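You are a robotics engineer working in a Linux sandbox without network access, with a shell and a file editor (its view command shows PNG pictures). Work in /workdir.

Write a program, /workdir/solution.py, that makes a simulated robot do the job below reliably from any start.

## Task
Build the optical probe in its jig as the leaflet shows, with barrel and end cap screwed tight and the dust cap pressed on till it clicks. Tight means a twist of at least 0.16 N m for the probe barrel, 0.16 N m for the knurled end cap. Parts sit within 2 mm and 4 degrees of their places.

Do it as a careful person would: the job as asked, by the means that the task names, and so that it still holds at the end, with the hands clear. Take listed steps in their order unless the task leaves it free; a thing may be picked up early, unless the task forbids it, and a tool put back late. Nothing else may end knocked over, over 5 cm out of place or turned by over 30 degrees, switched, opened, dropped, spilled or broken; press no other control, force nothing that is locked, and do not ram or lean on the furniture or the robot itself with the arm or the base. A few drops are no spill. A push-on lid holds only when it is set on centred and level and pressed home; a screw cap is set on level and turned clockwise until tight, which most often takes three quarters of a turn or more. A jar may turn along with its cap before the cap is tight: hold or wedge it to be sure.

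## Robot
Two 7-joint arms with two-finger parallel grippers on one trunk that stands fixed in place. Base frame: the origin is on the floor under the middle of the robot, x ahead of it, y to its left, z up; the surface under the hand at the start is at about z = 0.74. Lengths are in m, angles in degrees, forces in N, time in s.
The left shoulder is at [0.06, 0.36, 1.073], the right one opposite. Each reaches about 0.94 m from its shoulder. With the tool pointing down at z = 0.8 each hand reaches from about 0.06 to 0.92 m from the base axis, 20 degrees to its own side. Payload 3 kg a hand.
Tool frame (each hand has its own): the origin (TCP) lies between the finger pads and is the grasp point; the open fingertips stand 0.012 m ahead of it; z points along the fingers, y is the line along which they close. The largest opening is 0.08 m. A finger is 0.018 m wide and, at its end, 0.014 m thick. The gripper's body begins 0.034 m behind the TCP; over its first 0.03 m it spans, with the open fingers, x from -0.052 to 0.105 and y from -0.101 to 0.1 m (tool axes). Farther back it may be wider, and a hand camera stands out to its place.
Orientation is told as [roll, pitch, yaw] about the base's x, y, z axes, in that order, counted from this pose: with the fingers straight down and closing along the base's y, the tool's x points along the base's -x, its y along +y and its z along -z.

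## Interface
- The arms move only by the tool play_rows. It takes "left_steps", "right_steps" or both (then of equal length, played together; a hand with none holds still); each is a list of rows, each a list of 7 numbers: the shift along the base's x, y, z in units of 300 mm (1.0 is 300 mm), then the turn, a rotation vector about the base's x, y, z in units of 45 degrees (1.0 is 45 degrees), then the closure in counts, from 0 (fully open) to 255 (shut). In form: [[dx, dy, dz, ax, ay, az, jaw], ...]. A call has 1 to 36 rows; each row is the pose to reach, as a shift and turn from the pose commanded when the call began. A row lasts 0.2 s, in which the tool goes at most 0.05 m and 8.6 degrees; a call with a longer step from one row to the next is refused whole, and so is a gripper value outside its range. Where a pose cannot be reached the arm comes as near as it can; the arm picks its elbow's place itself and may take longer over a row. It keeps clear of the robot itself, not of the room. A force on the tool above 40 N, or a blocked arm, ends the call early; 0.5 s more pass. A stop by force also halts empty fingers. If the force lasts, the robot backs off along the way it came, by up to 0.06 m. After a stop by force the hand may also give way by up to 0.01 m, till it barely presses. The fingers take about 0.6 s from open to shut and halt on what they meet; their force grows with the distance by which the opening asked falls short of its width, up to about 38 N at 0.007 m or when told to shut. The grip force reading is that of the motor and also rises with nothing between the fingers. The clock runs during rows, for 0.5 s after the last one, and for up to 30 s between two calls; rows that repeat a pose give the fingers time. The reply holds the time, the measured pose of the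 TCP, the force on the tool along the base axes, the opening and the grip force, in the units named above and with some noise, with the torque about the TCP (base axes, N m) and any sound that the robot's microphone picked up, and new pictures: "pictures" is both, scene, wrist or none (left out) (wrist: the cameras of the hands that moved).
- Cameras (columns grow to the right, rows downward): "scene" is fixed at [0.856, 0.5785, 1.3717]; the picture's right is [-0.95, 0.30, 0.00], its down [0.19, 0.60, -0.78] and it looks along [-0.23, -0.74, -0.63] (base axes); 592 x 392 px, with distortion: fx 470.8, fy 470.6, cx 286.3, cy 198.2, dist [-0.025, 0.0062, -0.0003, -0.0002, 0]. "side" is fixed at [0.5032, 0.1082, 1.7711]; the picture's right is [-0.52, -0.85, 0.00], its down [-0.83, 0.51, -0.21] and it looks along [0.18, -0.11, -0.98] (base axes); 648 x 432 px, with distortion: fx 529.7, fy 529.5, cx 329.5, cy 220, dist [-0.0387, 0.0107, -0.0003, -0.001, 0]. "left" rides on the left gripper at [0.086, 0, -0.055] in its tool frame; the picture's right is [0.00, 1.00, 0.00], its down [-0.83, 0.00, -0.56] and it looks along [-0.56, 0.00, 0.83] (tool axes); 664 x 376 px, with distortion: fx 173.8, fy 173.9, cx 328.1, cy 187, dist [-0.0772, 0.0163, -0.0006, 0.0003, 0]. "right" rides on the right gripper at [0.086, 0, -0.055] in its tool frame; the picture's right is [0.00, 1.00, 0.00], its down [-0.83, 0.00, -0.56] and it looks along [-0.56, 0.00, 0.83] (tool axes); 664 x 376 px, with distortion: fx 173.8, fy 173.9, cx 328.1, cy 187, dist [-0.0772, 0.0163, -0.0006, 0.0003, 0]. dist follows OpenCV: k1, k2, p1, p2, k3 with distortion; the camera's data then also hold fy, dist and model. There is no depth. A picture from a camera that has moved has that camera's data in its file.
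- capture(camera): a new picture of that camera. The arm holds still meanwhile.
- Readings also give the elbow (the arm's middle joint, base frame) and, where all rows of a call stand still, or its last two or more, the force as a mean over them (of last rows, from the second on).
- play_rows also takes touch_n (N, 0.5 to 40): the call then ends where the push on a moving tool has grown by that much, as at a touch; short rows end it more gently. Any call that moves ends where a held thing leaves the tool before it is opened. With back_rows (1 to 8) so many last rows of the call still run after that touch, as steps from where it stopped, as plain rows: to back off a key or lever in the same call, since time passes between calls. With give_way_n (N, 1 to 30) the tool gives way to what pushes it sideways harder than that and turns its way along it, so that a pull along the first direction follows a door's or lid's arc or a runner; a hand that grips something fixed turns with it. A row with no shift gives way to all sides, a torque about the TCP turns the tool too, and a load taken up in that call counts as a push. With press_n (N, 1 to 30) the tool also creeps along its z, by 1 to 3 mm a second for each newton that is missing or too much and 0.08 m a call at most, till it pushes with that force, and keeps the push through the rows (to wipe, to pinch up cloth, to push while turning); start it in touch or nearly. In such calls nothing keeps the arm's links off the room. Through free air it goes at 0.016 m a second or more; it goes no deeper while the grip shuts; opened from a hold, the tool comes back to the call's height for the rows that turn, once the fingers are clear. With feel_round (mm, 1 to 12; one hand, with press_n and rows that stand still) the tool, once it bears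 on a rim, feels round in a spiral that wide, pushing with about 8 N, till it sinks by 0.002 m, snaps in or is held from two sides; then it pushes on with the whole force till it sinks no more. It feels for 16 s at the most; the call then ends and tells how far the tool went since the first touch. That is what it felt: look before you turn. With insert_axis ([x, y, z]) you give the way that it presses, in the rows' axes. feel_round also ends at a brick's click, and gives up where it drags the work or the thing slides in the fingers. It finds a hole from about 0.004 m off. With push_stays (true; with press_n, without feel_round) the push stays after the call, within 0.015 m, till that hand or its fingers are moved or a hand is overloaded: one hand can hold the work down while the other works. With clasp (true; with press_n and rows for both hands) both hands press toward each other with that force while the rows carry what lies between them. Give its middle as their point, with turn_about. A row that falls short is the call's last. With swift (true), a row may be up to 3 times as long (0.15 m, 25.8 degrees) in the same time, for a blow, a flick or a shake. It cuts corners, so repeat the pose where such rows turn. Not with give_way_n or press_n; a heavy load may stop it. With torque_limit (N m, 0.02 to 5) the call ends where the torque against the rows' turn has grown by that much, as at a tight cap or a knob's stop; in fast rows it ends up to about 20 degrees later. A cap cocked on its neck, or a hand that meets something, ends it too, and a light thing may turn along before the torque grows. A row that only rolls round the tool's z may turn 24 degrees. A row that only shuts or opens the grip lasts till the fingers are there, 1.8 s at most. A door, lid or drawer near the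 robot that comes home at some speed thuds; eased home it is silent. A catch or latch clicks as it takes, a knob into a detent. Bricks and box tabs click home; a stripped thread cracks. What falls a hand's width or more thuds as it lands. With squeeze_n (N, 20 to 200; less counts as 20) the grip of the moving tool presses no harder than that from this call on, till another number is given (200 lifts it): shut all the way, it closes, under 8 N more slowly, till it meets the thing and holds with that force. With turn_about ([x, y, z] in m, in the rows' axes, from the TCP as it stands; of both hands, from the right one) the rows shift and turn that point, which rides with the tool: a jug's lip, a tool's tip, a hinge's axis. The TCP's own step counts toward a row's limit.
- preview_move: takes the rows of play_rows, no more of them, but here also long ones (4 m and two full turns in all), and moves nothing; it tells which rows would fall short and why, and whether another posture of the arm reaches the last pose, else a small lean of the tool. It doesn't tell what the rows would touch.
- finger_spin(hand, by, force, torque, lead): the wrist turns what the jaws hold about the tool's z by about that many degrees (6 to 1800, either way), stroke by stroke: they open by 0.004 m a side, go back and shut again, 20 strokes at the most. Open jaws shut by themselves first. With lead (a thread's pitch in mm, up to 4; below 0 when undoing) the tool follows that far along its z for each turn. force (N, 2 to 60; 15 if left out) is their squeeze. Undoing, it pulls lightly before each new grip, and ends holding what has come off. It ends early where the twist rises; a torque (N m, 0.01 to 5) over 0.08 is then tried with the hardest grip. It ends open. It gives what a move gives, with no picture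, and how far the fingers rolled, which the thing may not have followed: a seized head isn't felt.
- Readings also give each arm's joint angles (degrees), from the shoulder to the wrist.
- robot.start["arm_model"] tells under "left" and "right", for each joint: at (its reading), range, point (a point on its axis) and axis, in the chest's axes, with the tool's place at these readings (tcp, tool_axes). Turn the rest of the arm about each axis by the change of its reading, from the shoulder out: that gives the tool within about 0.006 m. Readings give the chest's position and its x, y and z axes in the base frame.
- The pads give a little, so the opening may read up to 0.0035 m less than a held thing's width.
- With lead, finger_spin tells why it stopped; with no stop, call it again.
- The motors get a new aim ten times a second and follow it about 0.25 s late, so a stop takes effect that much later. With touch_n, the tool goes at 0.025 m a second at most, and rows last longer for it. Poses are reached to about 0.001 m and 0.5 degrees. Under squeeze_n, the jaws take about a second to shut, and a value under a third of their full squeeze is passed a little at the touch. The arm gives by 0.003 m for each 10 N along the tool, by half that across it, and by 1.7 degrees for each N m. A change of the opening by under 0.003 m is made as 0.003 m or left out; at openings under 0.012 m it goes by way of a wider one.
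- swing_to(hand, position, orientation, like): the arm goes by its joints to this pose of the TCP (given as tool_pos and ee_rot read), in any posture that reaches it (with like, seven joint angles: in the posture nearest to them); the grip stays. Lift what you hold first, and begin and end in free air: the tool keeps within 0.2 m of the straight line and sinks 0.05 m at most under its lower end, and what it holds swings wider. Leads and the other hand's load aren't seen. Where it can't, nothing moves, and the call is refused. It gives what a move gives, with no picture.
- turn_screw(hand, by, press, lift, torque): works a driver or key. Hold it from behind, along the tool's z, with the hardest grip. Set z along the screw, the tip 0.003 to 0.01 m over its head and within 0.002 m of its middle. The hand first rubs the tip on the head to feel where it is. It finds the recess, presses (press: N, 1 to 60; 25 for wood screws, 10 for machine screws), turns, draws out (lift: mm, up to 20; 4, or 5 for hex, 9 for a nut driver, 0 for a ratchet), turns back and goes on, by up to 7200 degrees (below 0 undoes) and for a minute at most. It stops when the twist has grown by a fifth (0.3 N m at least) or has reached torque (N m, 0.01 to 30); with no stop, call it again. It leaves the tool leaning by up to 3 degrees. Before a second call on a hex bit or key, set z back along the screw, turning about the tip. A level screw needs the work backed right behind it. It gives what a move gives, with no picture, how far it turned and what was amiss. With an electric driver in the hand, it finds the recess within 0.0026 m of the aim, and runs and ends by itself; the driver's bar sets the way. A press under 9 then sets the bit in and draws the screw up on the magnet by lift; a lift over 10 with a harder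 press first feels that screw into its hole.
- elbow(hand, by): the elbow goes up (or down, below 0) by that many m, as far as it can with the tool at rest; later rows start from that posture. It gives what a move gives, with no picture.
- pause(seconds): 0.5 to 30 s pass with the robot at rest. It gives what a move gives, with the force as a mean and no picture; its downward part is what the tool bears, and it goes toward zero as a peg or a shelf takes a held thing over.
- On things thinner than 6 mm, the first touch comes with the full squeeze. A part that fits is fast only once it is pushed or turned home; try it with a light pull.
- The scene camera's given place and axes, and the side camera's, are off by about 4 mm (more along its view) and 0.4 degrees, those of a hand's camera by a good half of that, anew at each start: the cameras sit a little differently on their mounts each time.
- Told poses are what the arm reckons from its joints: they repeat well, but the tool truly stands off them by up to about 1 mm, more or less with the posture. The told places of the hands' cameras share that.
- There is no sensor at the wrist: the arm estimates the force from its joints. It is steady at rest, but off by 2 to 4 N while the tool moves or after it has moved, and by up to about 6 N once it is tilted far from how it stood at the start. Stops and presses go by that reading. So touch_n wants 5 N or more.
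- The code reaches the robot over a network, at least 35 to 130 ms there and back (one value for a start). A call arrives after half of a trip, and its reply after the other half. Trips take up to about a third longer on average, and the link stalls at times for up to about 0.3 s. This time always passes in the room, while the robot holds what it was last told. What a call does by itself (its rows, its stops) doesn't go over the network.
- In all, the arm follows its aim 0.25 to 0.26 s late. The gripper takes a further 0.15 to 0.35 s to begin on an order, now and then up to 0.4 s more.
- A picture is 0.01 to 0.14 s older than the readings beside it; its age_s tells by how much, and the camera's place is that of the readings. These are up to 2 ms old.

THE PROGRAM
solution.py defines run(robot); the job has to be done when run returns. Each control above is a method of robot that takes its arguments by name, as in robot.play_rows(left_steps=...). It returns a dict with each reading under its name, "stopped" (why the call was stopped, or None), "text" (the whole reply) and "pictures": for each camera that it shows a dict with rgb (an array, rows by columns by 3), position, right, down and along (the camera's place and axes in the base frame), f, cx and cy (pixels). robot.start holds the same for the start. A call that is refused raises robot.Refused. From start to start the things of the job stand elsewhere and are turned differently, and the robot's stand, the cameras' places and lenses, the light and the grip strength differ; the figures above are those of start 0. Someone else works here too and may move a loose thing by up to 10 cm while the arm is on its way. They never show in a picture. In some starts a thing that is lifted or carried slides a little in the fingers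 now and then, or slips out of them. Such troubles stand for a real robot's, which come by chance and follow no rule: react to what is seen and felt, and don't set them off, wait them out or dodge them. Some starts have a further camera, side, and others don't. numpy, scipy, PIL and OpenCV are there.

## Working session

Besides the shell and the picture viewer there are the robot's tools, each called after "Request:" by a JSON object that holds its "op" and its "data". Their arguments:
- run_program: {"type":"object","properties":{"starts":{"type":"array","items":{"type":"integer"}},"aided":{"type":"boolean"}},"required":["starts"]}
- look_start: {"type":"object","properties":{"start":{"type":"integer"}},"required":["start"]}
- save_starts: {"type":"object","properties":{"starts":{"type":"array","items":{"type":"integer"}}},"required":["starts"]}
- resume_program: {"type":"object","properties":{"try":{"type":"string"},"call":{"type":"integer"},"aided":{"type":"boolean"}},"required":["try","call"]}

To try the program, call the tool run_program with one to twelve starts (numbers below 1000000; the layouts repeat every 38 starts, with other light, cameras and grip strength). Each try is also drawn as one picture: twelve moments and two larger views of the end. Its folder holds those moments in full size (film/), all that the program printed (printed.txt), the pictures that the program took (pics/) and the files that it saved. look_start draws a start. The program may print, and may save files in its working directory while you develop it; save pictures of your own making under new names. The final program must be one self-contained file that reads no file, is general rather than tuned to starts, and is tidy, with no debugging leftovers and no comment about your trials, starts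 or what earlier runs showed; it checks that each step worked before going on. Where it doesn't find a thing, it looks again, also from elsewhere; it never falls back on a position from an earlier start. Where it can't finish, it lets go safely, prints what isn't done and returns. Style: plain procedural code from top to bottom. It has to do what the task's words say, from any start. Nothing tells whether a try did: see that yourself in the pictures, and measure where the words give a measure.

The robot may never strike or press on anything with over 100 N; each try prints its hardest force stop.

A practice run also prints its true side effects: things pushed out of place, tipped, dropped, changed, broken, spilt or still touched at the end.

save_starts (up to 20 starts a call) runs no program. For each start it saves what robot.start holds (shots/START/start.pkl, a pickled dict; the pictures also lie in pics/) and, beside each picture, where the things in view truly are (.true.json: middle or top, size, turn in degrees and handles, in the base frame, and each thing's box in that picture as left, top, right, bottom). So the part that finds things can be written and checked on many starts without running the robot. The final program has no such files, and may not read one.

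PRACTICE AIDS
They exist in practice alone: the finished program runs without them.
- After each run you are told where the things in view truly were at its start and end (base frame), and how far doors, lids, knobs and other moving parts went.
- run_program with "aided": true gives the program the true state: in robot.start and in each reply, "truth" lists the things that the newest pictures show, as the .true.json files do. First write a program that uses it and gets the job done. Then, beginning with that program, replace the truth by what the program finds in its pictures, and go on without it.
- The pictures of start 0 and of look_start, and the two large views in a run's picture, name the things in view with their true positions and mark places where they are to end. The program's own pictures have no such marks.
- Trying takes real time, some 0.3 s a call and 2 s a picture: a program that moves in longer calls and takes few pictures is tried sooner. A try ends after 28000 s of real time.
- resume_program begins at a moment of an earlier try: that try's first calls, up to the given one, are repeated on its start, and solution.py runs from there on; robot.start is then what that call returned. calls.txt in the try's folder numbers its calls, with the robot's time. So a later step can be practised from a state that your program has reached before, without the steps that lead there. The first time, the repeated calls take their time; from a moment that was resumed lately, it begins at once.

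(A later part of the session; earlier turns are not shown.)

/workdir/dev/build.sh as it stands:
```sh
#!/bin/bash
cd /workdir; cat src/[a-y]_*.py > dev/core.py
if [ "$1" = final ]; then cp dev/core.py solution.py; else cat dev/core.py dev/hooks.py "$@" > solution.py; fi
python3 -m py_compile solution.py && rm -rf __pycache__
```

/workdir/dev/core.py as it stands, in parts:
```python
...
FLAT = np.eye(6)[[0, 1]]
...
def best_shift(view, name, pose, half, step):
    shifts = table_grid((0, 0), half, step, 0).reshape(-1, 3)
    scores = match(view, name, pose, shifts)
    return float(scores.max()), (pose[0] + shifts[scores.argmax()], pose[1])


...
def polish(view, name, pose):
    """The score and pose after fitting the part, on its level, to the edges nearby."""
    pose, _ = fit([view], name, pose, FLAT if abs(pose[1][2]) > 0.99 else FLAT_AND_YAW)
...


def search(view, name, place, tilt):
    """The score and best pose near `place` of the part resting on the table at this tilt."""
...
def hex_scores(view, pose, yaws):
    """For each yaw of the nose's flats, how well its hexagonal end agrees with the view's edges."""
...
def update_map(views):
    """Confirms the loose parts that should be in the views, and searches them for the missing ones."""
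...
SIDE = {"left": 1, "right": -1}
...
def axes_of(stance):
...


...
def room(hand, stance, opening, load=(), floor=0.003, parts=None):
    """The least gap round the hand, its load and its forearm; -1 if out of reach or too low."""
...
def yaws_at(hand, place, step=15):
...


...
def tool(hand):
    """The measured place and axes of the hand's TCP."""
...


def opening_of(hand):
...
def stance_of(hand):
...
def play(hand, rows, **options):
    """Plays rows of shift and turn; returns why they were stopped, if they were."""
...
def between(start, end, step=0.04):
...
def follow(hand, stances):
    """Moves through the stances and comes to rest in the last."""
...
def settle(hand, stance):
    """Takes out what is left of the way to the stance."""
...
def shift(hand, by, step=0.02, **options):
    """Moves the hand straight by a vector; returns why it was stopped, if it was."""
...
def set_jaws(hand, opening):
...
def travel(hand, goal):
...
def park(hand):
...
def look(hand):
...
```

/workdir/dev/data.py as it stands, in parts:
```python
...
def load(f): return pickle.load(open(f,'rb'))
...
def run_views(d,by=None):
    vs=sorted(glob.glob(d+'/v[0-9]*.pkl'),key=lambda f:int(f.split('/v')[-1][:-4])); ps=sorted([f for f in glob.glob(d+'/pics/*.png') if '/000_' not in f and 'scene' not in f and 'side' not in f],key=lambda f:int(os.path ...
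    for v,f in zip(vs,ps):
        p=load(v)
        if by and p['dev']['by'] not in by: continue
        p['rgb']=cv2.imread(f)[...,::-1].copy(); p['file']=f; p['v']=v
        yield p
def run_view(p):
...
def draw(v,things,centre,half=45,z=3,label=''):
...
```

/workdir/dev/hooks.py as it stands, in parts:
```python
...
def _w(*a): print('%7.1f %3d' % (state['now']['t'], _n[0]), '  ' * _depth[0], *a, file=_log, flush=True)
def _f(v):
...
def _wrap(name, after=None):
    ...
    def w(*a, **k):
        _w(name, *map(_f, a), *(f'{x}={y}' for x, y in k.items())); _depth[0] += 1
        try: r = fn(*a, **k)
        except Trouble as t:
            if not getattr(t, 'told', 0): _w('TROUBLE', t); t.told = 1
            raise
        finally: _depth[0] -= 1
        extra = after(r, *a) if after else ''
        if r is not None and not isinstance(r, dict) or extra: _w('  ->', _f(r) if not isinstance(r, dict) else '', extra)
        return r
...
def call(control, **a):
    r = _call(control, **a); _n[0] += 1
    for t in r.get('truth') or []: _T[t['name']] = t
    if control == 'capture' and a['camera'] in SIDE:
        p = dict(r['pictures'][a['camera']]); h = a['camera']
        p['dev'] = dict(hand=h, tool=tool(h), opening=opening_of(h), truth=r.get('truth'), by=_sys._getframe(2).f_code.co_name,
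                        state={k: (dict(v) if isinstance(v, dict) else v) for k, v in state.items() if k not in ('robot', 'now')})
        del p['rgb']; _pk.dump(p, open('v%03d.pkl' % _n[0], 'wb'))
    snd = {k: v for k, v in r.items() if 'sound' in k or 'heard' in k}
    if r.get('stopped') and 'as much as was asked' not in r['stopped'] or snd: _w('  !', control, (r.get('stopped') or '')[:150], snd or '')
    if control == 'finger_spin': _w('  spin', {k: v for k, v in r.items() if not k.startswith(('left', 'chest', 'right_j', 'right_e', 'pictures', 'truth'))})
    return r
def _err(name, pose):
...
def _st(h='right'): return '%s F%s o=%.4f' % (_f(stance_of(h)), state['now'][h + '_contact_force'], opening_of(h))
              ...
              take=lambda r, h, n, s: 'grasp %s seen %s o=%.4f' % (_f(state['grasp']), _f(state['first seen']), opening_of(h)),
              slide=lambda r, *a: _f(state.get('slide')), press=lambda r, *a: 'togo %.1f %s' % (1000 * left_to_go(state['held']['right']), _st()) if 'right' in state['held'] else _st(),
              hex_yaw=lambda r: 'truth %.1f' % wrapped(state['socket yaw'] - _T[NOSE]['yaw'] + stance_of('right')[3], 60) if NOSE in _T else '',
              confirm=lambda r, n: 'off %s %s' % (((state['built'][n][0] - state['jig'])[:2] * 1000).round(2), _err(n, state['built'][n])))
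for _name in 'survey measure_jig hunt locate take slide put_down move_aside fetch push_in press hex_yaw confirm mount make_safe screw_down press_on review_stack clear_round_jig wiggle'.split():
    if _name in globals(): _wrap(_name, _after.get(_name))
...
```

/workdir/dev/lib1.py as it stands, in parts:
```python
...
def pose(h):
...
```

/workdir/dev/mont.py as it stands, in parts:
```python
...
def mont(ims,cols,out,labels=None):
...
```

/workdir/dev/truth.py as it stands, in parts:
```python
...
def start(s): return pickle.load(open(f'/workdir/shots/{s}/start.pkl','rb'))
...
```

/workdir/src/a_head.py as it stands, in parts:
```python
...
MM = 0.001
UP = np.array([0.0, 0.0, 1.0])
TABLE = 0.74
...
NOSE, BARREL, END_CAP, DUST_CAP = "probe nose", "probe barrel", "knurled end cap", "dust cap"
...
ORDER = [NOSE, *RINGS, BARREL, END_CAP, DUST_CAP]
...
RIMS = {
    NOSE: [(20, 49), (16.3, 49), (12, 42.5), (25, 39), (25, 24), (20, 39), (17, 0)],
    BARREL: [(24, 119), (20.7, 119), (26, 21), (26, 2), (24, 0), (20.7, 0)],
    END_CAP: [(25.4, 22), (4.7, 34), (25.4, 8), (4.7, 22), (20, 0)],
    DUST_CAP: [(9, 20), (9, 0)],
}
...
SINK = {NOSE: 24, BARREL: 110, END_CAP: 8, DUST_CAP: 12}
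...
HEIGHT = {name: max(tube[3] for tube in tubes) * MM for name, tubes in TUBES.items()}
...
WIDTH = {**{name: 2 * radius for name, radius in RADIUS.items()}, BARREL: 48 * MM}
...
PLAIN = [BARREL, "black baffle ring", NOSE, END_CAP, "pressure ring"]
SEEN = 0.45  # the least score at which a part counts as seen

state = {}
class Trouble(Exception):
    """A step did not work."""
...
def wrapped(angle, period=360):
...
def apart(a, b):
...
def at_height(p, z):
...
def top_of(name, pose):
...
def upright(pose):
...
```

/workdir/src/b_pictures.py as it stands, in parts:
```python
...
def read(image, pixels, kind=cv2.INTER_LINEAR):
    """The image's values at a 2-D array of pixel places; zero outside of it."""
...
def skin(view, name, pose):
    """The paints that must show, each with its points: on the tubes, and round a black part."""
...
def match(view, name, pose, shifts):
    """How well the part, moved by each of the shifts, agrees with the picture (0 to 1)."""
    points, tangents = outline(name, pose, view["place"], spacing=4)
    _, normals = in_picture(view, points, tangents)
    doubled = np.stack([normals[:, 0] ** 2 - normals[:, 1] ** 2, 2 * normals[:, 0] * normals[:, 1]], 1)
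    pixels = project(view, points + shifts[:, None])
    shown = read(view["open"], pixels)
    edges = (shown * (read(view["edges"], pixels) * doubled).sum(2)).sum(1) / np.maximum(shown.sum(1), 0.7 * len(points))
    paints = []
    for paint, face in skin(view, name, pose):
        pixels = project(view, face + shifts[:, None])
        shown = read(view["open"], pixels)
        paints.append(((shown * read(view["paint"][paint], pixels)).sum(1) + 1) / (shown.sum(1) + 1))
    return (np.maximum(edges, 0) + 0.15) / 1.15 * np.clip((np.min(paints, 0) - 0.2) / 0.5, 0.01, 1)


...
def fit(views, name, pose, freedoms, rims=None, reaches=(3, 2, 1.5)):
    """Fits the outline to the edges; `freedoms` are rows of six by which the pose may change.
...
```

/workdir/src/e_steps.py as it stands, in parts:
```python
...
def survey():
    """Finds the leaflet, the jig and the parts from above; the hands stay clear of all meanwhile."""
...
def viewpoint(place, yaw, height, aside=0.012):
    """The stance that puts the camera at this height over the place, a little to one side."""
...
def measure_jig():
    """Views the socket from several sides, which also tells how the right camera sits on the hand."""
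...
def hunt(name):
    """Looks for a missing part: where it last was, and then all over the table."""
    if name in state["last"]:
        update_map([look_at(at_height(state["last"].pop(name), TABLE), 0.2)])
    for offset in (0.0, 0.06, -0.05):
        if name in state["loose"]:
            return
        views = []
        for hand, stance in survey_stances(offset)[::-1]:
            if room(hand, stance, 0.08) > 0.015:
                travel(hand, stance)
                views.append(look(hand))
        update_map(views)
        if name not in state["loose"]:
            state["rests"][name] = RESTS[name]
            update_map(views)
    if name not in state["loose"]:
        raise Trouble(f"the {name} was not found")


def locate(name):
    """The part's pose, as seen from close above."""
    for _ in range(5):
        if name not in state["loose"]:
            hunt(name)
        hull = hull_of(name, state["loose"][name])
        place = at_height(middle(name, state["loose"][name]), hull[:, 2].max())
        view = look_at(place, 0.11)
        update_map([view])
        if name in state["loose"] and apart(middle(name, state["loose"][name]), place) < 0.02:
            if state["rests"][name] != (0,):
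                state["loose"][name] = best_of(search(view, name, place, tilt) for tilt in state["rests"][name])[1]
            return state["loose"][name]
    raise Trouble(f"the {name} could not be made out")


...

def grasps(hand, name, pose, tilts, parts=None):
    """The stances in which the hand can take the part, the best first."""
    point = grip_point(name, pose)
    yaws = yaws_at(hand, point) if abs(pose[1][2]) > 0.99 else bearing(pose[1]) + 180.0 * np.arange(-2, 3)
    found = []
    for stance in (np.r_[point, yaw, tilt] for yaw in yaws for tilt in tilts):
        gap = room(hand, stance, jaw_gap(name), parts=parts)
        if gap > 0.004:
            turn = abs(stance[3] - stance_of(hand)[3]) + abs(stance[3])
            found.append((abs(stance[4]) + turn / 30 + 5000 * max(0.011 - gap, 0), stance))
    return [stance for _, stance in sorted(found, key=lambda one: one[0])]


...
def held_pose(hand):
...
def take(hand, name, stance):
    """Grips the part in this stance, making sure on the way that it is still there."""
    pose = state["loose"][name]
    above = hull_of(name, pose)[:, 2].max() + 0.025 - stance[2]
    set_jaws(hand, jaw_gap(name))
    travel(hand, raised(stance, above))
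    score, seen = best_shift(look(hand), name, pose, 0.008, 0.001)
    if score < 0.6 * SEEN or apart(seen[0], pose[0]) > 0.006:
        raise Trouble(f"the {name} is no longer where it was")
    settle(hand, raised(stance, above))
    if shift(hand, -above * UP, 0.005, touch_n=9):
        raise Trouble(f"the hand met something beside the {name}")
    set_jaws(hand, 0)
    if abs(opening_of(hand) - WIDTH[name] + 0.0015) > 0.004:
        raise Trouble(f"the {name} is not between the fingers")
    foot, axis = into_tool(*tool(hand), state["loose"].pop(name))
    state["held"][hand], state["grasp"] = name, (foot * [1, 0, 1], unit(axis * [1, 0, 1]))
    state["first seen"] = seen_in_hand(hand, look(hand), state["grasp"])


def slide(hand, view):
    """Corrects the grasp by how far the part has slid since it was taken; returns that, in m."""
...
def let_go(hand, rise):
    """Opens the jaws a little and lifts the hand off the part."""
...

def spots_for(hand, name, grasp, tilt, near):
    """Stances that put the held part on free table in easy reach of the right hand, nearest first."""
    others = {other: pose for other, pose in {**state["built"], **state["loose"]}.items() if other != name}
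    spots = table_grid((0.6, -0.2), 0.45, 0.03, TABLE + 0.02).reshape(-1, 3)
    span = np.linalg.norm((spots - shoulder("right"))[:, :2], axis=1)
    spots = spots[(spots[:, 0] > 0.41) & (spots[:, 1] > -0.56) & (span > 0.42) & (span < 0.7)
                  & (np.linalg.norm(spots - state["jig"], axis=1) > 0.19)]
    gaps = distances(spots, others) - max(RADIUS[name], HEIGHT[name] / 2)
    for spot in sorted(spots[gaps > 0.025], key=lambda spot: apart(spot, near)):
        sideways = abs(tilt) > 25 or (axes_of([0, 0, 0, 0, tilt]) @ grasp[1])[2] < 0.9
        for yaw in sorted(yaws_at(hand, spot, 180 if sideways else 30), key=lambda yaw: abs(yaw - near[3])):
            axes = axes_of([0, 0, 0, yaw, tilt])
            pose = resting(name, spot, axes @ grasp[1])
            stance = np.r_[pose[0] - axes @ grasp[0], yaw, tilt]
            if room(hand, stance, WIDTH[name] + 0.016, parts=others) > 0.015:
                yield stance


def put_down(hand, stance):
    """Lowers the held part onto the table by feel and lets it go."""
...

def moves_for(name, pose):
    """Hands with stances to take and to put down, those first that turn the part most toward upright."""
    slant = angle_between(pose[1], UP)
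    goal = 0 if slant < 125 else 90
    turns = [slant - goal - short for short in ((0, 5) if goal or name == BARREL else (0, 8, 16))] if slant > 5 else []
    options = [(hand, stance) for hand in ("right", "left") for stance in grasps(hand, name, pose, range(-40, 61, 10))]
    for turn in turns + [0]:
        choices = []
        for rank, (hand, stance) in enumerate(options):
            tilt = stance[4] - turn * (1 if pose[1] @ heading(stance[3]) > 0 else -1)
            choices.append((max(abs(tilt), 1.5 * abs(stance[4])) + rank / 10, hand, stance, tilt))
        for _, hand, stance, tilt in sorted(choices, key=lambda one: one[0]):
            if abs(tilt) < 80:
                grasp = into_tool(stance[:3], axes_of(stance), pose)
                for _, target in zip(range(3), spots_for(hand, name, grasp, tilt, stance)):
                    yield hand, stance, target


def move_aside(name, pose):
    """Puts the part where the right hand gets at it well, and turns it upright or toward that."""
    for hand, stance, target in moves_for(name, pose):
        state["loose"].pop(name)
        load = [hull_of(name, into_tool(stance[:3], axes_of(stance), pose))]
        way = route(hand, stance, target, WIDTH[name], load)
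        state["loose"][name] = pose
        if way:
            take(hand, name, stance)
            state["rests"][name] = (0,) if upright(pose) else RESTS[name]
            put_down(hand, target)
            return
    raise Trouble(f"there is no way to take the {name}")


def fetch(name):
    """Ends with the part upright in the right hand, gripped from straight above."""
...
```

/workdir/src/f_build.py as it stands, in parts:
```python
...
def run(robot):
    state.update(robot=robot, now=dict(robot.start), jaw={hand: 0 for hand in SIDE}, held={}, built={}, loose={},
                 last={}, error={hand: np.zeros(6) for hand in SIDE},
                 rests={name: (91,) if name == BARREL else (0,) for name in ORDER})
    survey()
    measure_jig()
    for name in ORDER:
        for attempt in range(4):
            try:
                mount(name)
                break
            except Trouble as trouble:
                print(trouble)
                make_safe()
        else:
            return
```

View /workdir/view/a.png

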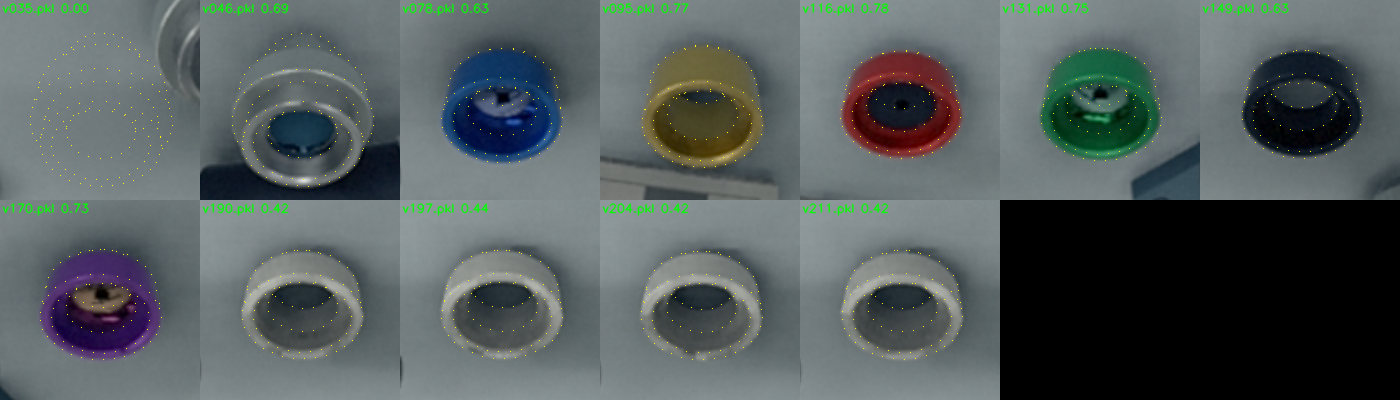

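```bash
cd /workdir && cat > dev/ed.py <<'E'
def sub(f,a,b):
    f='/workdir/'+f; s=open(f).read(); assert s.count(a)==1,(f,a,s.count(a)); open(f,'w').write(s.replace(a,b))
def setfn(f,name,text):
    import re
    f='/workdir/'+f; s=open(f).read()
    m=re.search(r'^def %s\(.*?(?=^\n\n\S|\Z)'%name,s,re.S|re.M); assert m,name
    open(f,'w').write(s[:m.start()]+text.lstrip('\n')+s[m.end():])
E
cat > dev/resume.sh <<'E'
#!/bin/bash
# usage: resume.sh runs/xxx/v187.pkl [python statement to run instead of build_all()]
cd /workdir
python3 - "$@" <<'P'
import sys,pickle,base64
p=pickle.load(open(sys.argv[1],'rb')); st=p['dev']['state'] if 'dev' in p else p
body=open(sys.argv[2]).read() if len(sys.argv)>2 and sys.argv[2].endswith('.py') else 'def go(): '+(sys.argv[2] if len(sys.argv)>2 else 'build_all()')
open('dev/_resume.py','w').write('''
%s
def run(robot):
    import base64
    state.update(_pk.loads(base64.b64decode(%r)))
    state.update(robot=robot, now=dict(robot.start))
    go()
'''%(body,base64.b64encode(pickle.dumps(st))))
P
dev/build.sh dev/_resume.py
E
chmod +x dev/resume.sh; cd dev; python3 - <<'E'
from ed import *
sub('src/b_pictures.py','''    paints = []
    for paint, face in skin(view, name, pose):
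''','''    paints = [np.ones(len(shifts))]
    for paint, face in skin(view, name, pose) if view["paint"] else []:
''')
sub('src/e_steps.py','''best_shift(look(hand), name, pose, 0.008, 0.001)
    if score < 0.6 * SEEN or apart(seen[0], pose[0]) > 0.006:''','''best_shift({**look(hand), "paint": None}, name, pose, 0.008, 0.001)
    if score < 0.7 * SEEN or apart(seen[0], pose[0]) > 0.005:''')
sub('src/f_build.py','''    for name in ORDER:
        for attempt in range(4):''','''    build_all()


def build_all():
    for name in ORDER[len(state["built"]):]:
        for attempt in range(4):''')
sub('dev/hooks.py','''        _w(name, *map(_f, a),''','''        if name in ('mount', 'screw_down', 'push_in', 'press_on'): _pk.dump({k: v for k, v in state.items() if k not in ('robot', 'now')}, open('s%03d.pkl' % _n[0], 'wb'))
        _w(name, *map(_f, a),''')
E
cd ..; dev/resume.sh runs/016_start54/v187.pkl; sed -n 185,189p runs/016_start54/calls.txt
```

```text
185 324.2 s capture
186 329.1 s play_rows
187 329.2 s capture
188 330.8 s play_rows
189 333.0 s play_rows
```

Request:
{"op": "resume_program", "data": {"try": "016_start54", "call": 187, "aided": true}}

```text
start 54: the program ran to its end; ended at 757 s after 134 calls; force stops 0; side effects: none; picture: runs/017_start54/film.png
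truly, at the start (base frame, m): probe nose middle [0.498, 0.112, 0.764], turned 93.0 degrees; blue lens cell middle [0.688, 0.104, 0.751], turned 5.0 degrees; spacer tube middle [0.747, 0.001, 0.753], turned 103.0 degrees; red aperture stop middle [0.724, -0.196, 0.749], turned 80.0 degrees; green lens cell middle [0.62, -0.214, 0.75], turned -11.0 degrees; black baffle ring middle [0.647, -0.362, 0.749], turned 9.0 degrees; purple filter cell middle [0.58, 0.031, 0.749], turned 13.0 degrees; pressure ring middle [0.482, -0.466, 0.749], turned 71.0 degrees; probe barrel middle [0.477, 0.214, 0.765], turned -11.0 degrees; knurled end cap middle [0.721, -0.305, 0.757], turned -13.0 degrees; dust cap middle [0.747, -0.106, 0.75], turned 16.0 degrees; probe leaflet middle [0.901, -0.158, 0.873], turned -88.0 degrees
truly, at the end (base frame, m): probe nose middle [0.61, -0.1, 0.776], turned 31.0 degrees; blue lens cell middle [0.61, -0.1, 0.806], turned 44.0 degrees; spacer tube middle [0.61, -0.101, 0.824], turned 91.0 degrees; red aperture stop middle [0.61, -0.1, 0.84], turned 65.0 degrees; green lens cell middle [0.61, -0.1, 0.853], turned -55.0 degrees; black baffle ring middle [0.61, -0.1, 0.867], turned 9.0 degrees; purple filter cell middle [0.61, -0.1, 0.879], turned 37.0 degrees; pressure ring middle [0.61, -0.1, 0.892], turned 67.0 degrees; probe barrel middle [0.61, -0.1, 0.85], turned 52.0 degrees; knurled end cap middle [0.61, -0.1, 0.919], turned -2.0 degrees; dust cap middle [0.747, -0.106, 0.75], turned 16.0 degrees; probe leaflet middle [0.901, -0.158, 0.873], turned -88.0 degrees
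the probe barrel is no longer where it was
the hand met something beside the probe barrel
there is no way to take the dust cap
there is no way to take the dust cap
there is no way to take the dust cap
there is no way to take the dust cap
```

```bash
cd /workdir; d=$(ls -d runs/* | tail -1); cut -c1-1200 $d/log.txt
```

```text
  329.2   0  mount pressure ring
  329.2   0    fetch pressure ring
  329.2   0      locate pressure ring
  331.2   2        -> ([0.4827 -0.4657 0.74] [0 0 1]) truth err [0.7 0.3 0. ] tilt 0/0
  331.2   2      take right pressure ring [0.4827 -0.4657 0.76 0.9606 0]
  344.1  12        -> None grasp ([-0.0003 0 0.0195] [0.0017 0 -1]) seen (([-0.0026 -0 0.021] [0.0233 0 -0.9997]) 0.4809) o=0.0385
  354.0  18    slide right <view>
  354.0  18      -> 0.000467 ([0.0004 0.0001 0.0002] 0.2625 0.5727 0.4809)
  354.0  18    push_in pressure ring 0.002
  354.0  18      press 10 8
  356.8  19        -> None togo -0.0 [0.6116 -0.0994 0.9025 -0.4 0] F[-1.1, 0.6, 9.1] o=0.0385
  359.9  21    confirm pressure ring
  362.1  23      -> None off [1.06 0.83] truth err [ 0.7 -0.2  0. ] tilt 0/0
  362.1  23  mount probe barrel
  362.1  23    fetch probe barrel
  362.1  23      locate probe barrel
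  366.7  25        hunt probe barrel
  376.9  29        hunt probe barrel
  386.7  33        hunt probe barrel
  396.5  37        hunt probe barrel
  406.4  41        -> ([0.5481 0.2009 0.7664] [-0.9831 0.1822 -0.0175]) truth err [12.6 -2.2  0.3] tilt 91/91 az -180
  406.4  41      move_aside probe barrel ([0.5481 0.2009 0.7664] [-0.9831 0.1822 -0.0175])
  406.4  41        take right probe barrel [0.4439 0.2203 0.7665 169.5 40]
  420.1  45          TROUBLE the probe barrel is no longer where it was
  420.1  45  make_safe
  423.1  47  mount probe barrel
  423.1  47    fetch probe barrel
  423.1  47      locate probe barrel
  426.2  49        -> ([0.555 0.1993 0.7664] [-0.9825 0.1856 -0.0175]) truth err [19.5 -3.7  0.3] tilt 91/91 az -180
  426.2  49      move_aside probe barrel ([0.555 0.1993 0.7664] [-0.9825 0.1856 -0.0175])
  426.2  49        take right probe barrel [0.4508 0.2189 0.7665 169.3 40]
  441.0  57          TROUBLE the hand met something beside the probe barrel
  441.0  57  make_safe
  443.6  59  mount probe barrel
  443.6  59    fetch probe barrel
  443.6  59      locate probe barrel
  446.7  61        -> ([0.4202 0.2283 0.7664] [0.9816 -0.1899 -0.0175]) truth err [ 0.6 -0.   0.3] tilt 91/91 az -84
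  446.7  61      move_aside probe barrel ([0.4202 0.2283 0.7664] [0.9816 -0.1899 -0.0175])
  446.7  61        take right probe barrel [0.5243 0.2081 0.7665 169.1 -30]
  461.6  70          -> None grasp ([-0.0919 0 0.0527] [0.8763 -0 -0.4817]) seen (([-0.092 -0.0003 0.0531] [0.8739 0 -0.4861]) 0.6568) o=0.0482
  461.6  70        put_down right [0.4784 0.1912 0.846 142.6 61]
  474.8  75      locate probe barrel
  478.5  77        -> ([0.4808 0.1901 0.74] [0 0 1]) truth err [0.8 0.1 0.5] tilt 0/0
  478.5  77      take right probe barrel [0.4808 0.1901 0.846 22.58 0]
  496.1  87        -> None grasp ([-0.0001 -0 0.1061] [0 0 -1]) seen (([-0.0008 -0.0001 0.1062] [0.0106 0 -0.9999]) 0.5319) o=0.0482
  500.9  89    slide right <view>
  500.9  89      -> 0.0012 ([0.0011 0.0004 -0.0001] 0.2394 0.5863 0.5319)
  500.9  89    push_in probe barrel 0.013
  500.9  89      press 10 24
  507.0  90        -> None togo 53.2 [0.6108 -0.1002 0.9503 0.1002 0.1] F[1.0, 1.3, -0.6] o=0.0482
  507.0  90      press 10 19
  511.5  91        -> None togo 12.8 [0.6113 -0.1004 0.9099 0.1003 0.1] F[1.3, 0.7, -0.5] o=0.0482
  511.5  91    screw_down probe barrel
  565.0  92        spin {'stopped': None, 'text': 't: 565.0\nleft_tool_pos: [0.4201, 0.5493, 1.0002]\nleft_ee_rot: [0.0, 0.1, 0.3]\nleft_contact_force: [1.0, 0.0, -1.2]\nleft_mean force: [0.95, 0.01, -1.31]\nleft_moment: [-0.04, 0.13, 0.0]\nleft_opening: 0.0799\nleft_gripper_force: 0.0\nleft_joint angles: [-12.4, -19.4, -15.5, 150.0, -6.7, 49.1, -22.3]\nleft_elbow: [0.026, 0.3749, 1.397]\nright_tool_pos: [0.6102, -0.1003, 0.9068]\nright_ee_rot: [-0.4, 0.4, -0.2]\nright_contact_force: [0.5, 1.0, -0.6]\nright_mean force: [0.37, 1.06, -0.72]\nright_moment: [-0.11, 0.07, -0.34]\nright_opening: 0.0734\nright_gripper_force: 0.0\nright_joint angles: [21.1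, 22.4, 4.5, 113.7, -2.7, 44.6, 27.3]\nright_elbow: [0.2412, -0.283, 1.3342]\nchest position: [0.0, 0.0001, 1.073]\nchest axes: [[1.0, 0.0, 0.0], [0.0, 1.0, 0.0], [0.0, 0.0, 1.0]]\nfingers rolled: 720.0\nstrokes: 5', 't': 565.0, 'right_tool_pos': [0.6102, -0.1003, 0.9068], 'right_contact_force': [0.5, 1.0, -0.6], 'right_mean force': [0.37, 1.06, -0.72], 'right_moment': [-0.11, 0.07, -0.34], 'right_opening': 0.0734, 'right_gripper_force': 0.0, 'fingers rolled': 720.0, 'strokes': 5}
  605.6  93        ! finger_spin the twist at the wrist rose to the torque asked for 
  605.6  93        spin {'stopped': 'the twist at the wrist rose to the torque asked for', 'text': 't: 605.6\nleft_tool_pos: [0.4201, 0.5493, 1.0002]\nleft_ee_rot: [0.0, 0.1, 0.3]\nleft_contact_force: [0.1, 0.7, -0.3]\nleft_mean force: [0.18, 0.7, -0.38]\nleft_moment: [-0.03, 0.18, -0.01]\nleft_opening: 0.0799\nleft_gripper_force: 0.1\nleft_joint angles: [-12.4, -19.4, -15.5, 150.0, -6.7, 49.1, -22.3]\nleft_elbow: [0.026, 0.3749, 1.397]\nright_tool_pos: [0.6099, -0.1004, 0.9057]\nright_ee_rot: [-0.2, 0.3, -7.0]\nright_contact_force: [1.4, 0.2, 0.0]\nright_mean force: [1.38, 0.18, 0.03]\nright_moment: [-0.18, 0.1, -0.04]\nright_opening: 0.0727\nright_gripper_force: 0.1\nright_joint angles: [21.2, 22.4, 4.3, 113.9, -2.4, 44.1, 33.9]\nright_elbow: [0.2412, -0.283, 1.3342]\nchest position: [0.0, 0.0001, 1.073]\nchest axes: [[1.0, 0.0, 0.0], [0.0, 1.0, 0.0], [0.0, 0.0, 1.0]]\nfingers rolled: 392.0\nstrokes: 4\nstopped: the twist at the wrist rose to the torque asked for', 't': 605.6, 'right_tool_pos': [0.6099, -0.1004, 0.9057], 'right_contact_force': [1.4, 0.2, 0.0], 'right_mean force': [1.38, 0.18, 0.03], 'right_moment': [-0.18, 0.1, -0.04], 'right_opening': 0.0727, 'right_gripper_forc
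  608.3  95    confirm probe barrel
  610.5  97      -> None off [0.08 0.14] truth err [0.8 0.1 0.5] tilt 0/0
  610.5  97  mount knurled end cap
  610.5  97    fetch knurled end cap
  610.5  97      locate knurled end cap
  614.7  99        -> ([0.7217 -0.3046 0.74] [0 0 1]) truth err [0.7 0.4 0. ] tilt 0/0
  614.7  99      take right knurled end cap [0.7217 -0.3046 0.76 -10.22 0]
  628.0 109        -> None grasp ([-0.0005 -0 0.0204] [0.0017 0 -1]) seen (([-0.0006 0.0004 0.0208] [-0.0274 -0 -0.9996]) 0.6477) o=0.0497
  632.3 111    slide right <view>
  632.3 111      -> 0.0001986 ([-0.0001 -0.0001 -0.0001] 0.1393 0.6213 0.6477)
  632.3 111    push_in knurled end cap 0.01
  632.3 111      press 10 8
  635.0 112        -> None togo 4.5 [0.6107 -0.0998 0.9269 -0.1998 0.1] F[-1.1, -0.9, 10.6] o=0.0497
  635.0 112    screw_down knurled end cap
  688.3 113        spin {'stopped': None, 'text': 't: 688.3\nleft_tool_pos: [0.42, 0.5493, 1.0003]\nleft_ee_rot: [0.0, 0.1, 0.3]\nleft_contact_force: [-0.7, -0.1, -0.8]\nleft_mean force: [-0.61, -0.1, -0.74]\nleft_moment: [-0.04, 0.09, -0.02]\nleft_opening: 0.0799\nleft_gripper_force: 0.0\nleft_joint angles: [-12.4, -19.5, -15.4, 150.0, -6.8, 49.1, -22.3]\nleft_elbow: [0.026, 0.3749, 1.397]\nright_tool_pos: [0.6094, -0.1008, 0.9236]\nright_ee_rot: [0.5, 0.5, 0.0]\nright_contact_force: [0.9, 0.0, 0.0]\nright_mean force: [0.94, 0.11, -0.09]\nright_moment: [-0.11, 0.08, -0.23]\nright_opening: 0.0749\nright_gripper_force: 0.0\nright_joint angles: [18.5, 20.6, 6.9, 113.9, -2.4, 45.9, 26.7]\nright_elbow: [0.2348, -0.2911, 1.34]\nchest position: [0.0, 0.0001, 1.073]\nchest axes: [[1.0, 0.0, 0.0], [0.0, 1.0, 0.0], [0.0, 0.0, 1.0]]\nfingers rolled: 720.0\nstrokes: 5', 't': 688.3, 'right_tool_pos': [0.6094, -0.1008, 0.9236], 'right_contact_force':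 [0.9, 0.0, 0.0], 'right_mean force': [0.94, 0.11, -0.09], 'right_moment': [-0.11, 0.08, -0.23], 'right_opening': 0.0749, 'right_gripper_force': 0.0, 'fingers rolled': 720.0, 'strokes': 5}
  728.1 114        ! finger_spin the twist at the wrist rose to the torque asked for 
  728.1 114        spin {'stopped': 'the twist at the wrist rose to the torque asked for', 'text': 't: 728.1\nleft_tool_pos: [0.42, 0.5493, 1.0003]\nleft_ee_rot: [0.0, 0.1, 0.3]\nleft_contact_force: [1.7, 1.5, -0.7]\nleft_mean force: [1.59, 1.39, -0.46]\nleft_moment: [-0.07, 0.33, -0.05]\nleft_opening: 0.0799\nleft_gripper_force: 0.1\nleft_joint angles: [-12.4, -19.5, -15.4, 150.0, -6.7, 49.1, -22.3]\nleft_elbow: [0.026, 0.3749, 1.397]\nright_tool_pos: [0.6099, -0.1006, 0.9223]\nright_ee_rot: [1.0, -0.2, 53.4]\nright_contact_force: [0.7, 0.5, -0.2]\nright_mean force: [0.7, 0.46, -0.16]\nright_moment: [-0.24, 0.24, -0.04]\nright_opening: 0.0752\nright_gripper_force: 0.0\nright_joint angles: [10.8, 21.4, 15.0, 113.6, -6.2, 46.1, -24.2]\nright_elbow: [0.2419, -0.3038, 1.3379]\nchest position: [0.0, 0.0001, 1.073]\nchest axes: [[1.0, 0.0, 0.0], [0.0, 1.0, 0.0], [0.0, 0.0, 1.0]]\nfingers rolled: 341.0\nstrokes: 4\nstopped: the twist at the wrist rose to the torque asked for', 't': 728.1, 'right_tool_pos': [0.6099, -0.1006, 0.9223], 'right_contact_force': [0.7, 0.5, -0.2], 'right_mean force': [0.7, 0.46, -0.16], 'right_moment': [-0.24, 0.24, -0.04], 'right_opening': 0.0752, 'right_grippe
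  730.5 116    confirm knurled end cap
  732.7 118      -> None off [ 0.55 -0.03] truth err [ 1.2 -0.   0. ] tilt 0/0
  732.7 118  mount dust cap
  732.7 118    fetch dust cap
  732.7 118      locate dust cap
  737.0 120        -> ([0.7475 -0.1062 0.74] [0 0 1]) truth err [ 0.5 -0.2  0. ] tilt 0/0
  737.0 120      move_aside dust cap ([0.7475 -0.1062 0.74] [0 0 1])
  737.0 120        TROUBLE there is no way to take the dust cap
  737.0 120  make_safe
  740.4 122  mount dust cap
  740.4 122    fetch dust cap
  740.4 122      locate dust cap
  742.7 124        -> ([0.7474 -0.1063 0.74] [0 0 1]) truth err [ 0.4 -0.3  0. ] tilt 0/0
  742.7 124      move_aside dust cap ([0.7474 -0.1063 0.74] [0 0 1])
  742.7 124        TROUBLE there is no way to take the dust cap
  742.7 124  make_safe
  745.8 126  mount dust cap
  745.8 126    fetch dust cap
  745.8 126      locate dust cap
  748.1 128        -> ([0.7477 -0.1064 0.74] [0 0 1]) truth err [ 0.7 -0.4  0. ] tilt 0/0
  748.1 128      move_aside dust cap ([0.7477 -0.1064 0.74] [0 0 1])
  748.1 128        TROUBLE there is no way to take the dust cap
  748.1 128  make_safe
  751.2 130  mount dust cap
  751.2 130    fetch dust cap
  751.2 130      locate dust cap
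  753.5 132        -> ([0.7476 -0.1064 0.74] [0 0 1]) truth err [ 0.6 -0.4  0. ] tilt 0/0
  753.5 132      move_aside dust cap ([0.7476 -0.1064 0.74] [0 0 1])
  753.5 132        TROUBLE there is no way to take the dust cap
  753.5 132  make_safe
```

```bash
cd /workdir && cd dev && python3 - <<'E'
from ed import *
sub('dev/hooks.py',"""{k: v for k, v in r.items() if not k.startswith(('left', 'chest', 'right_j', 'right_e', 'pictures', 'truth'))})""","""r['fingers rolled'], r['strokes'], _st())""")
E
cd ..; ls runs/017_start54/pics | head -8; python3 - <<'E'
import sys; sys.path.insert(0,'/workdir/dev')
from data import *
ims=[]
for p in run_views('runs/017_start54'):
    n=int(os.path.basename(p['v'])[1:4])
    if n in (25,27,41,49,61,45):
        v=run_view(p); st=p['dev']['state']; state.update(st)
        t=[t for t in p['dev']['truth'] if t['name']==BARREL][0]
        print(n,p['file'],t['centre'],t['yaw'],t['tilt'])
        ims.append(draw(v,[(BARREL,st['loose'][BARREL])] if BARREL in st['loose'] else [],t['centre'],half=115,z=2,label=str(n)))
mont(ims,3,'view/a.png')
E
```

```text
219_right.json
219_right.png
221_right.json
221_right.png
225_right.json
225_right.png
232_right.json
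232_right.png
25 runs/017_start54/pics/244_right.png [0.477, 0.214, 0.765] -11.0 91
27 runs/017_start54/pics/246_right.png [0.477, 0.214, 0.765] -11.0 91
41 runs/017_start54/pics/262_right.png [0.477, 0.214, 0.765] -11.0 91
45 runs/017_start54/pics/264_right.png [0.477, 0.214, 0.765] -11.0 91
49 runs/017_start54/pics/269_right.png [0.477, 0.214, 0.765] -11.0 91
61 runs/017_start54/pics/276_right.png [0.478, 0.217, 0.765] 73.0 91
```

View /workdir/view/a.png

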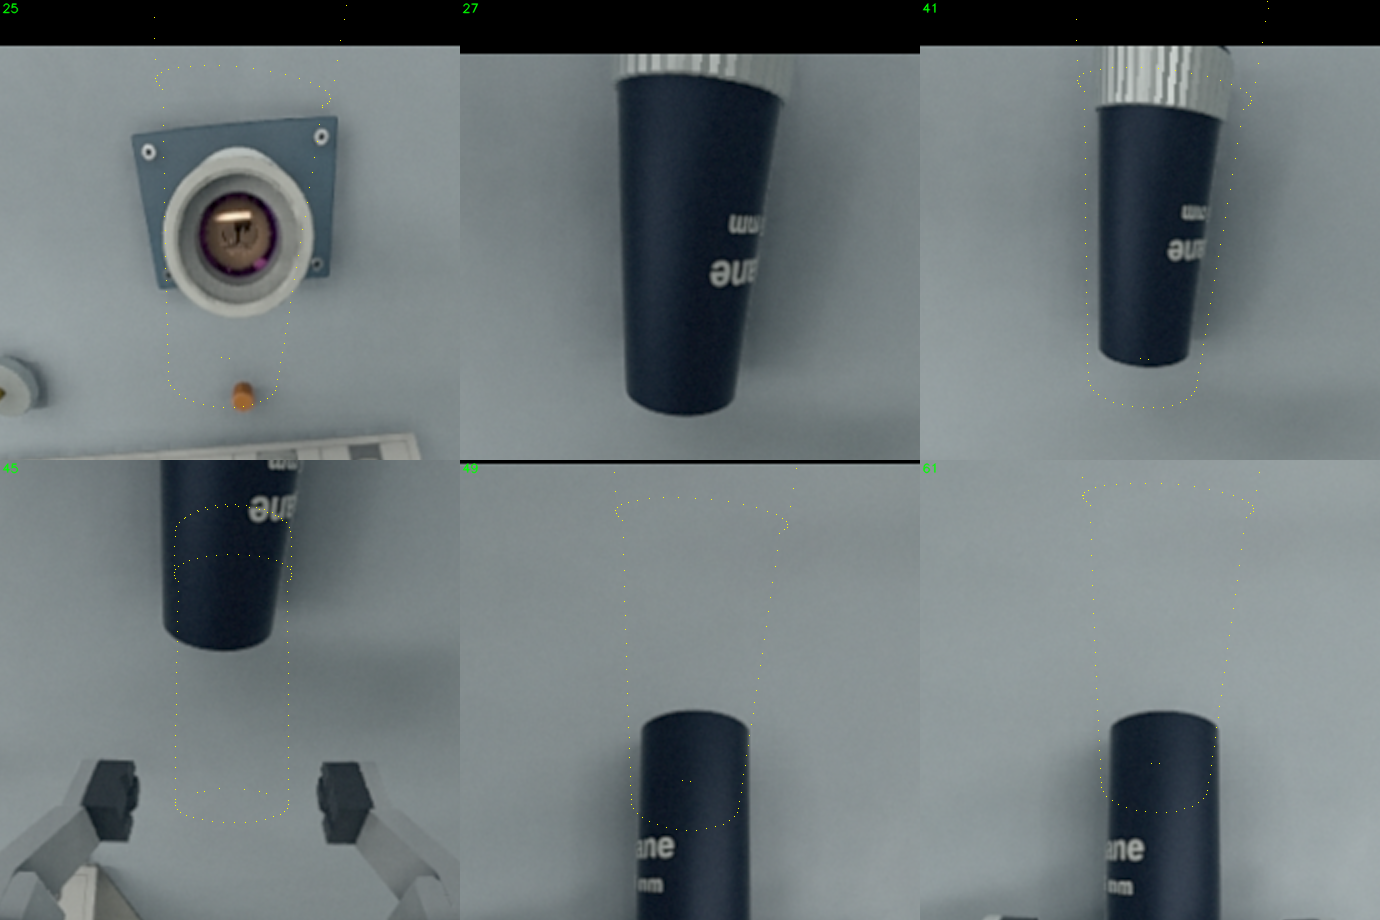

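```bash
cd /workdir/dev && python3 - <<'E'
from ed import *
sub('dev/data.py',"for v,f in zip(vs,ps):","for v,f in zip(vs,ps[len(ps)-len(vs):]):")
sub('src/a_head.py','''SEEN = 0.45''','''PITCH, TIGHT = 1.5, 0.25  # the threads' pitch in mm, and the twist in N m to which they are turned
SEEN = 0.45''')
setfn('src/e_steps.py','look_at','''
def look_at(place, height, beyond=0.0):
    """Looks down on the place, with the right hand if it can; `beyond` moves it down the picture."""
    for hand, rise, aside in [(hand, rise, aside) for aside in (0.012, 0.05, 0.1) for rise in (0, 0.04, 0.08, 0.14)
                              for hand in ("right", "left")]:
        for yaw in sorted(yaws_at(hand, place), key=lambda yaw: abs(yaw - stance_of(hand)[3])):
            stance = viewpoint(place, yaw, height + rise, aside + beyond)
            if room(hand, stance, 0.08, floor=0.055) > 0.015:
                travel(hand, stance)
                return look(hand)
    raise Trouble("no camera gets over that place")
''')
sub('src/e_steps.py','''        view = look_at(place, 0.11)
''','''        view = look_at(place, 0.11, max(apart(point, place) for point in hull) - 0.025 if name == BARREL else 0)
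''')
sub('src/e_steps.py','''update_map([look_at(at_height(state["last"].pop(name), TABLE), 0.2)])''','''update_map([look_at(at_height(state["last"].pop(name), TABLE), 0.2, 0.05)])''')
sub('src/e_steps.py','''def grasps(hand, name, pose, tilts, parts=None):''','''def grasps(hand, name, pose, tilts, parts=None, least=0.004):''')
sub('src/e_steps.py','''        if gap > 0.004:''','''        if gap > least:''')
sub('src/e_steps.py','''    others = {other: pose for other, pose in {**state["built"], **state["loose"]}.items() if other != name}
    spots =''','''    others = {other: pose for other, pose in {**state["loose"], **stack_before(name)}.items() if other != name}
    spots =''')
sub('src/e_steps.py','''def spots_for(''','''def stack_before(name):
    """The poses that the parts before this one will have in the jig."""
    poses, top = {}, state["jig"]
    for below in ORDER[:ORDER.index(name)]:
        poses[below] = top - SINK[below] * MM * UP, UP
        top = top_of(below, poses[below])
    return poses


def spots_for(''')
sub('src/e_steps.py','''    others = {other: pose for other, pose in {**state["loose"], **stack_before(name)}.items() if other != name}
''','''    others = {other: pose for other, pose in {**state["built"], **state["loose"]}.items() if other != name}
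''')
sub('src/e_steps.py','''            if room(hand, stance, WIDTH[name] + 0.016, parts=others) > 0.015:
                yield stance''','''            if room(hand, stance, WIDTH[name] + 0.016, parts=others) > 0.015 and gets_at(name, pose, ["right"]):
                yield stance''')
sub('src/e_steps.py','''def spots_for(''','''def gets_at(name, pose, hands):
    """Whether one of the hands will have ample room to take the part when its turn comes."""
    parts = {**{other: pose for other, pose in state["loose"].items() if other != name}, **stack_before(name)}
    return any(grasps(hand, name, pose, [0] if upright(pose) else [-20, 0, 20], parts, 0.01) for hand in hands)


def spots_for(''')
sub('src/e_steps.py','''def moves_for(name, pose):''','''def moves_for(name, pose, stand):''')
sub('src/e_steps.py','''if slant > 5 else []''','''if slant > 5 and stand else []''')
sub('src/e_steps.py','''def move_aside(name, pose):''','''def move_aside(name, pose, stand=True):''')
sub('src/e_steps.py','''in moves_for(name, pose):''','''in moves_for(name, pose, stand):''')
E
cat > /workdir/src/f_build.py <<'E'


# ---------------------------------------------------------------- building

def seat_of(name):
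    """The foot of the part once it is home; it draws a stack that has drifted back to the jig's axis."""
    if name == NOSE:
        return state["jig"] - SINK[name] * MM * UP
    below = ORDER[ORDER.index(name) - 1]
    top = top_of(below, state["built"][below])
    drift = at_height(top - state["jig"], 0)
    return top - drift * min(1, MM / max(np.linalg.norm(drift), 1e-6)) - SINK[name] * MM * UP


def bring_over(name, yaw, gap):
    """Holds the part's foot this far above the mouth that it goes into."""
    axes = axes_of([0, 0, 0, yaw, 0])
    stance = np.r_[seat_of(name) + (SINK[name] * MM + gap) * UP - axes @ state["grasp"][0], yaw, 0]
    travel("right", stance)
    settle("right", stance)


def left_to_go(name):
    return held_pose("right")[0][2] - seat_of(name)[2]


def press(force, rows, **options):
    return play("right", [np.zeros(6)] * rows, press_n=force, **options)


def push_in(name, short):
    """Presses the part down to within `short` of its seat, feeling for the mouth if it stands on the rim."""
    for _ in range(7):
        before = left_to_go(name)
        press(10, int(np.clip(8 + (before - short) / 0.002, 8, 24)))
        if left_to_go(name) < short:
            return
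        if left_to_go(name) > before - 0.002:
            press(12, 3, feel_round=3)
    raise Trouble(f"the {name} did not go in")


def hex_yaw():
    """The hand's yaw, nearest to straight, at which the held nose's flats line up with the socket's."""
    turns, scores = np.arange(0, 60, 0.5), 0
    for gap in (0.05, 0.02):
        bring_over(NOSE, 0, gap)
        scores = scores + hex_scores(look("right"), held_pose("right"), turns + stance_of("right")[3])
    return wrapped(state["socket yaw"] - turns[scores.argmax()], 60)


def screw_down(name):
    """Turns the part clockwise until it is tight, and lifts the open hand off it."""
    del state["held"]["right"]
    for _ in range(2):
        stopped = call("finger_spin", hand="right", by=1440, force=25, torque=TIGHT, lead=PITCH)["stopped"]
        if stopped:
            break
    set_jaws("right", WIDTH[name] + 0.016)
    shift("right", 0.035 * UP)
    if "torque asked" not in (stopped or ""):
        raise Trouble(f"the {name} did not get tight")


def feel_top(name, force):
    """Presses on the part's top with the fingertips; returns how far it stands above its seat."""
    level = seat_of(name)[2] + (22 * MM if name == END_CAP else HEIGHT[name]) + 0.012
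    set_jaws("right", 0 if name == DUST_CAP else 0.03)
    follow("right", between(stance_of("right"), np.r_[seat_of(name)[:2], level + 0.009, stance_of("right")[3], 0]))
    press(force, 12 if force < 10 else 25)
    proud = tool("right")[0][2] - level
    shift("right", 0.03 * UP)
    return proud


def confirm(name):
    """Looks at the top of the stack for the part in its seat, and notes where exactly it sits."""
    pose = seat_of(name), UP
    view = look_at(top_of(name, pose), 0.1)
    score, pose = polish(view, name, best_shift(view, name, pose, 0.003, 0.0005)[1])
    if score < SEEN or apart(pose[0], state["jig"]) > 0.003:
        raise Trouble(f"the {name} does not show in its seat")
    state["built"][name] = fit([view], name, pose, FLAT, RIMS[name][:2])[0]


def mount(name):
    fetch(name)
    bring_over(name, hex_yaw() if name == NOSE else 0, 0.008)
    slide("right", look("right"))
    if name in (BARREL, END_CAP):
        push_in(name, 0.007)
        screw_down(name)
    else:
        push_in(name, 0.008 if name == DUST_CAP else 0.003)
        let_go("right", 0.03)
    if abs(feel_top(name, 28 if name == DUST_CAP else 8)) > 0.0015:
        raise Trouble(f"the {name} is not home")
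    confirm(name)


def clear_round_jig(name):
    """Moves the later parts aside that the growing stack would put out of reach."""
    for later in ORDER[ORDER.index(name) + 1:]:
        if later in state["loose"] and not gets_at(later, state["loose"][later], SIDE):
            try:
                move_aside(later, locate(later), stand=False)
            except Trouble as trouble:
                print(trouble)
                make_safe()


def make_safe():
    """Frees the hands after a step went wrong: a held part goes back on the table."""
    for hand in SIDE:
        if hand in state["held"]:
            name, stance = state["held"][hand], stance_of(hand)
            put_down(hand, next(spots_for(hand, name, state["grasp"], stance[4], stance)))
        elif tool(hand)[0][2] < 0.96:
            set_jaws(hand, max(opening_of(hand) + 0.012, 0.06))
            shift(hand, 0.05 * UP)


def run(robot):
    state.update(robot=robot, now=dict(robot.start), jaw={hand: 0 for hand in SIDE}, held={}, built={}, loose={},
                 last={}, error={hand: np.zeros(6) for hand in SIDE},
                 rests={name: (91,) if name == BARREL else (0,) for name in ORDER})
    survey()
    measure_jig()
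    build_all()


def build_all():
    for name in ORDER[len(state["built"]):]:
        clear_round_jig(name)
        for attempt in range(4):
            try:
                mount(name)
                break
            except Trouble as trouble:
                print(trouble)
                make_safe()
        else:
            return
    park("right")
E
python3 - <<'E'
from ed import *
sub('dev/hooks.py',"""slide=lambda r, *a: _f(state.get('slide')),""","""slide=lambda r, h, v: _f(state.get('slide')) + ' ' + _err(state['held'][h], held_pose(h)),""")
sub('dev/hooks.py',"""screw_down press_on review_stack clear_round_jig wiggle""","""screw_down feel_top review_stack wiggle""")
sub('dev/hooks.py',"""'push_in', 'press_on')""","""'push_in')""")
sub('dev/hooks.py',"""    snd = {""","""    if 'ound' in r['text'] or 'click' in r['text'] or 'thud' in r['text']: _w('  SOUND', [l for l in r['text'].split('\\n') if 'ound' in l or 'click' in l or 'thud' in l])
    snd = {""")
E
cd ..; dev/build.sh
```

```text
(no output)
```

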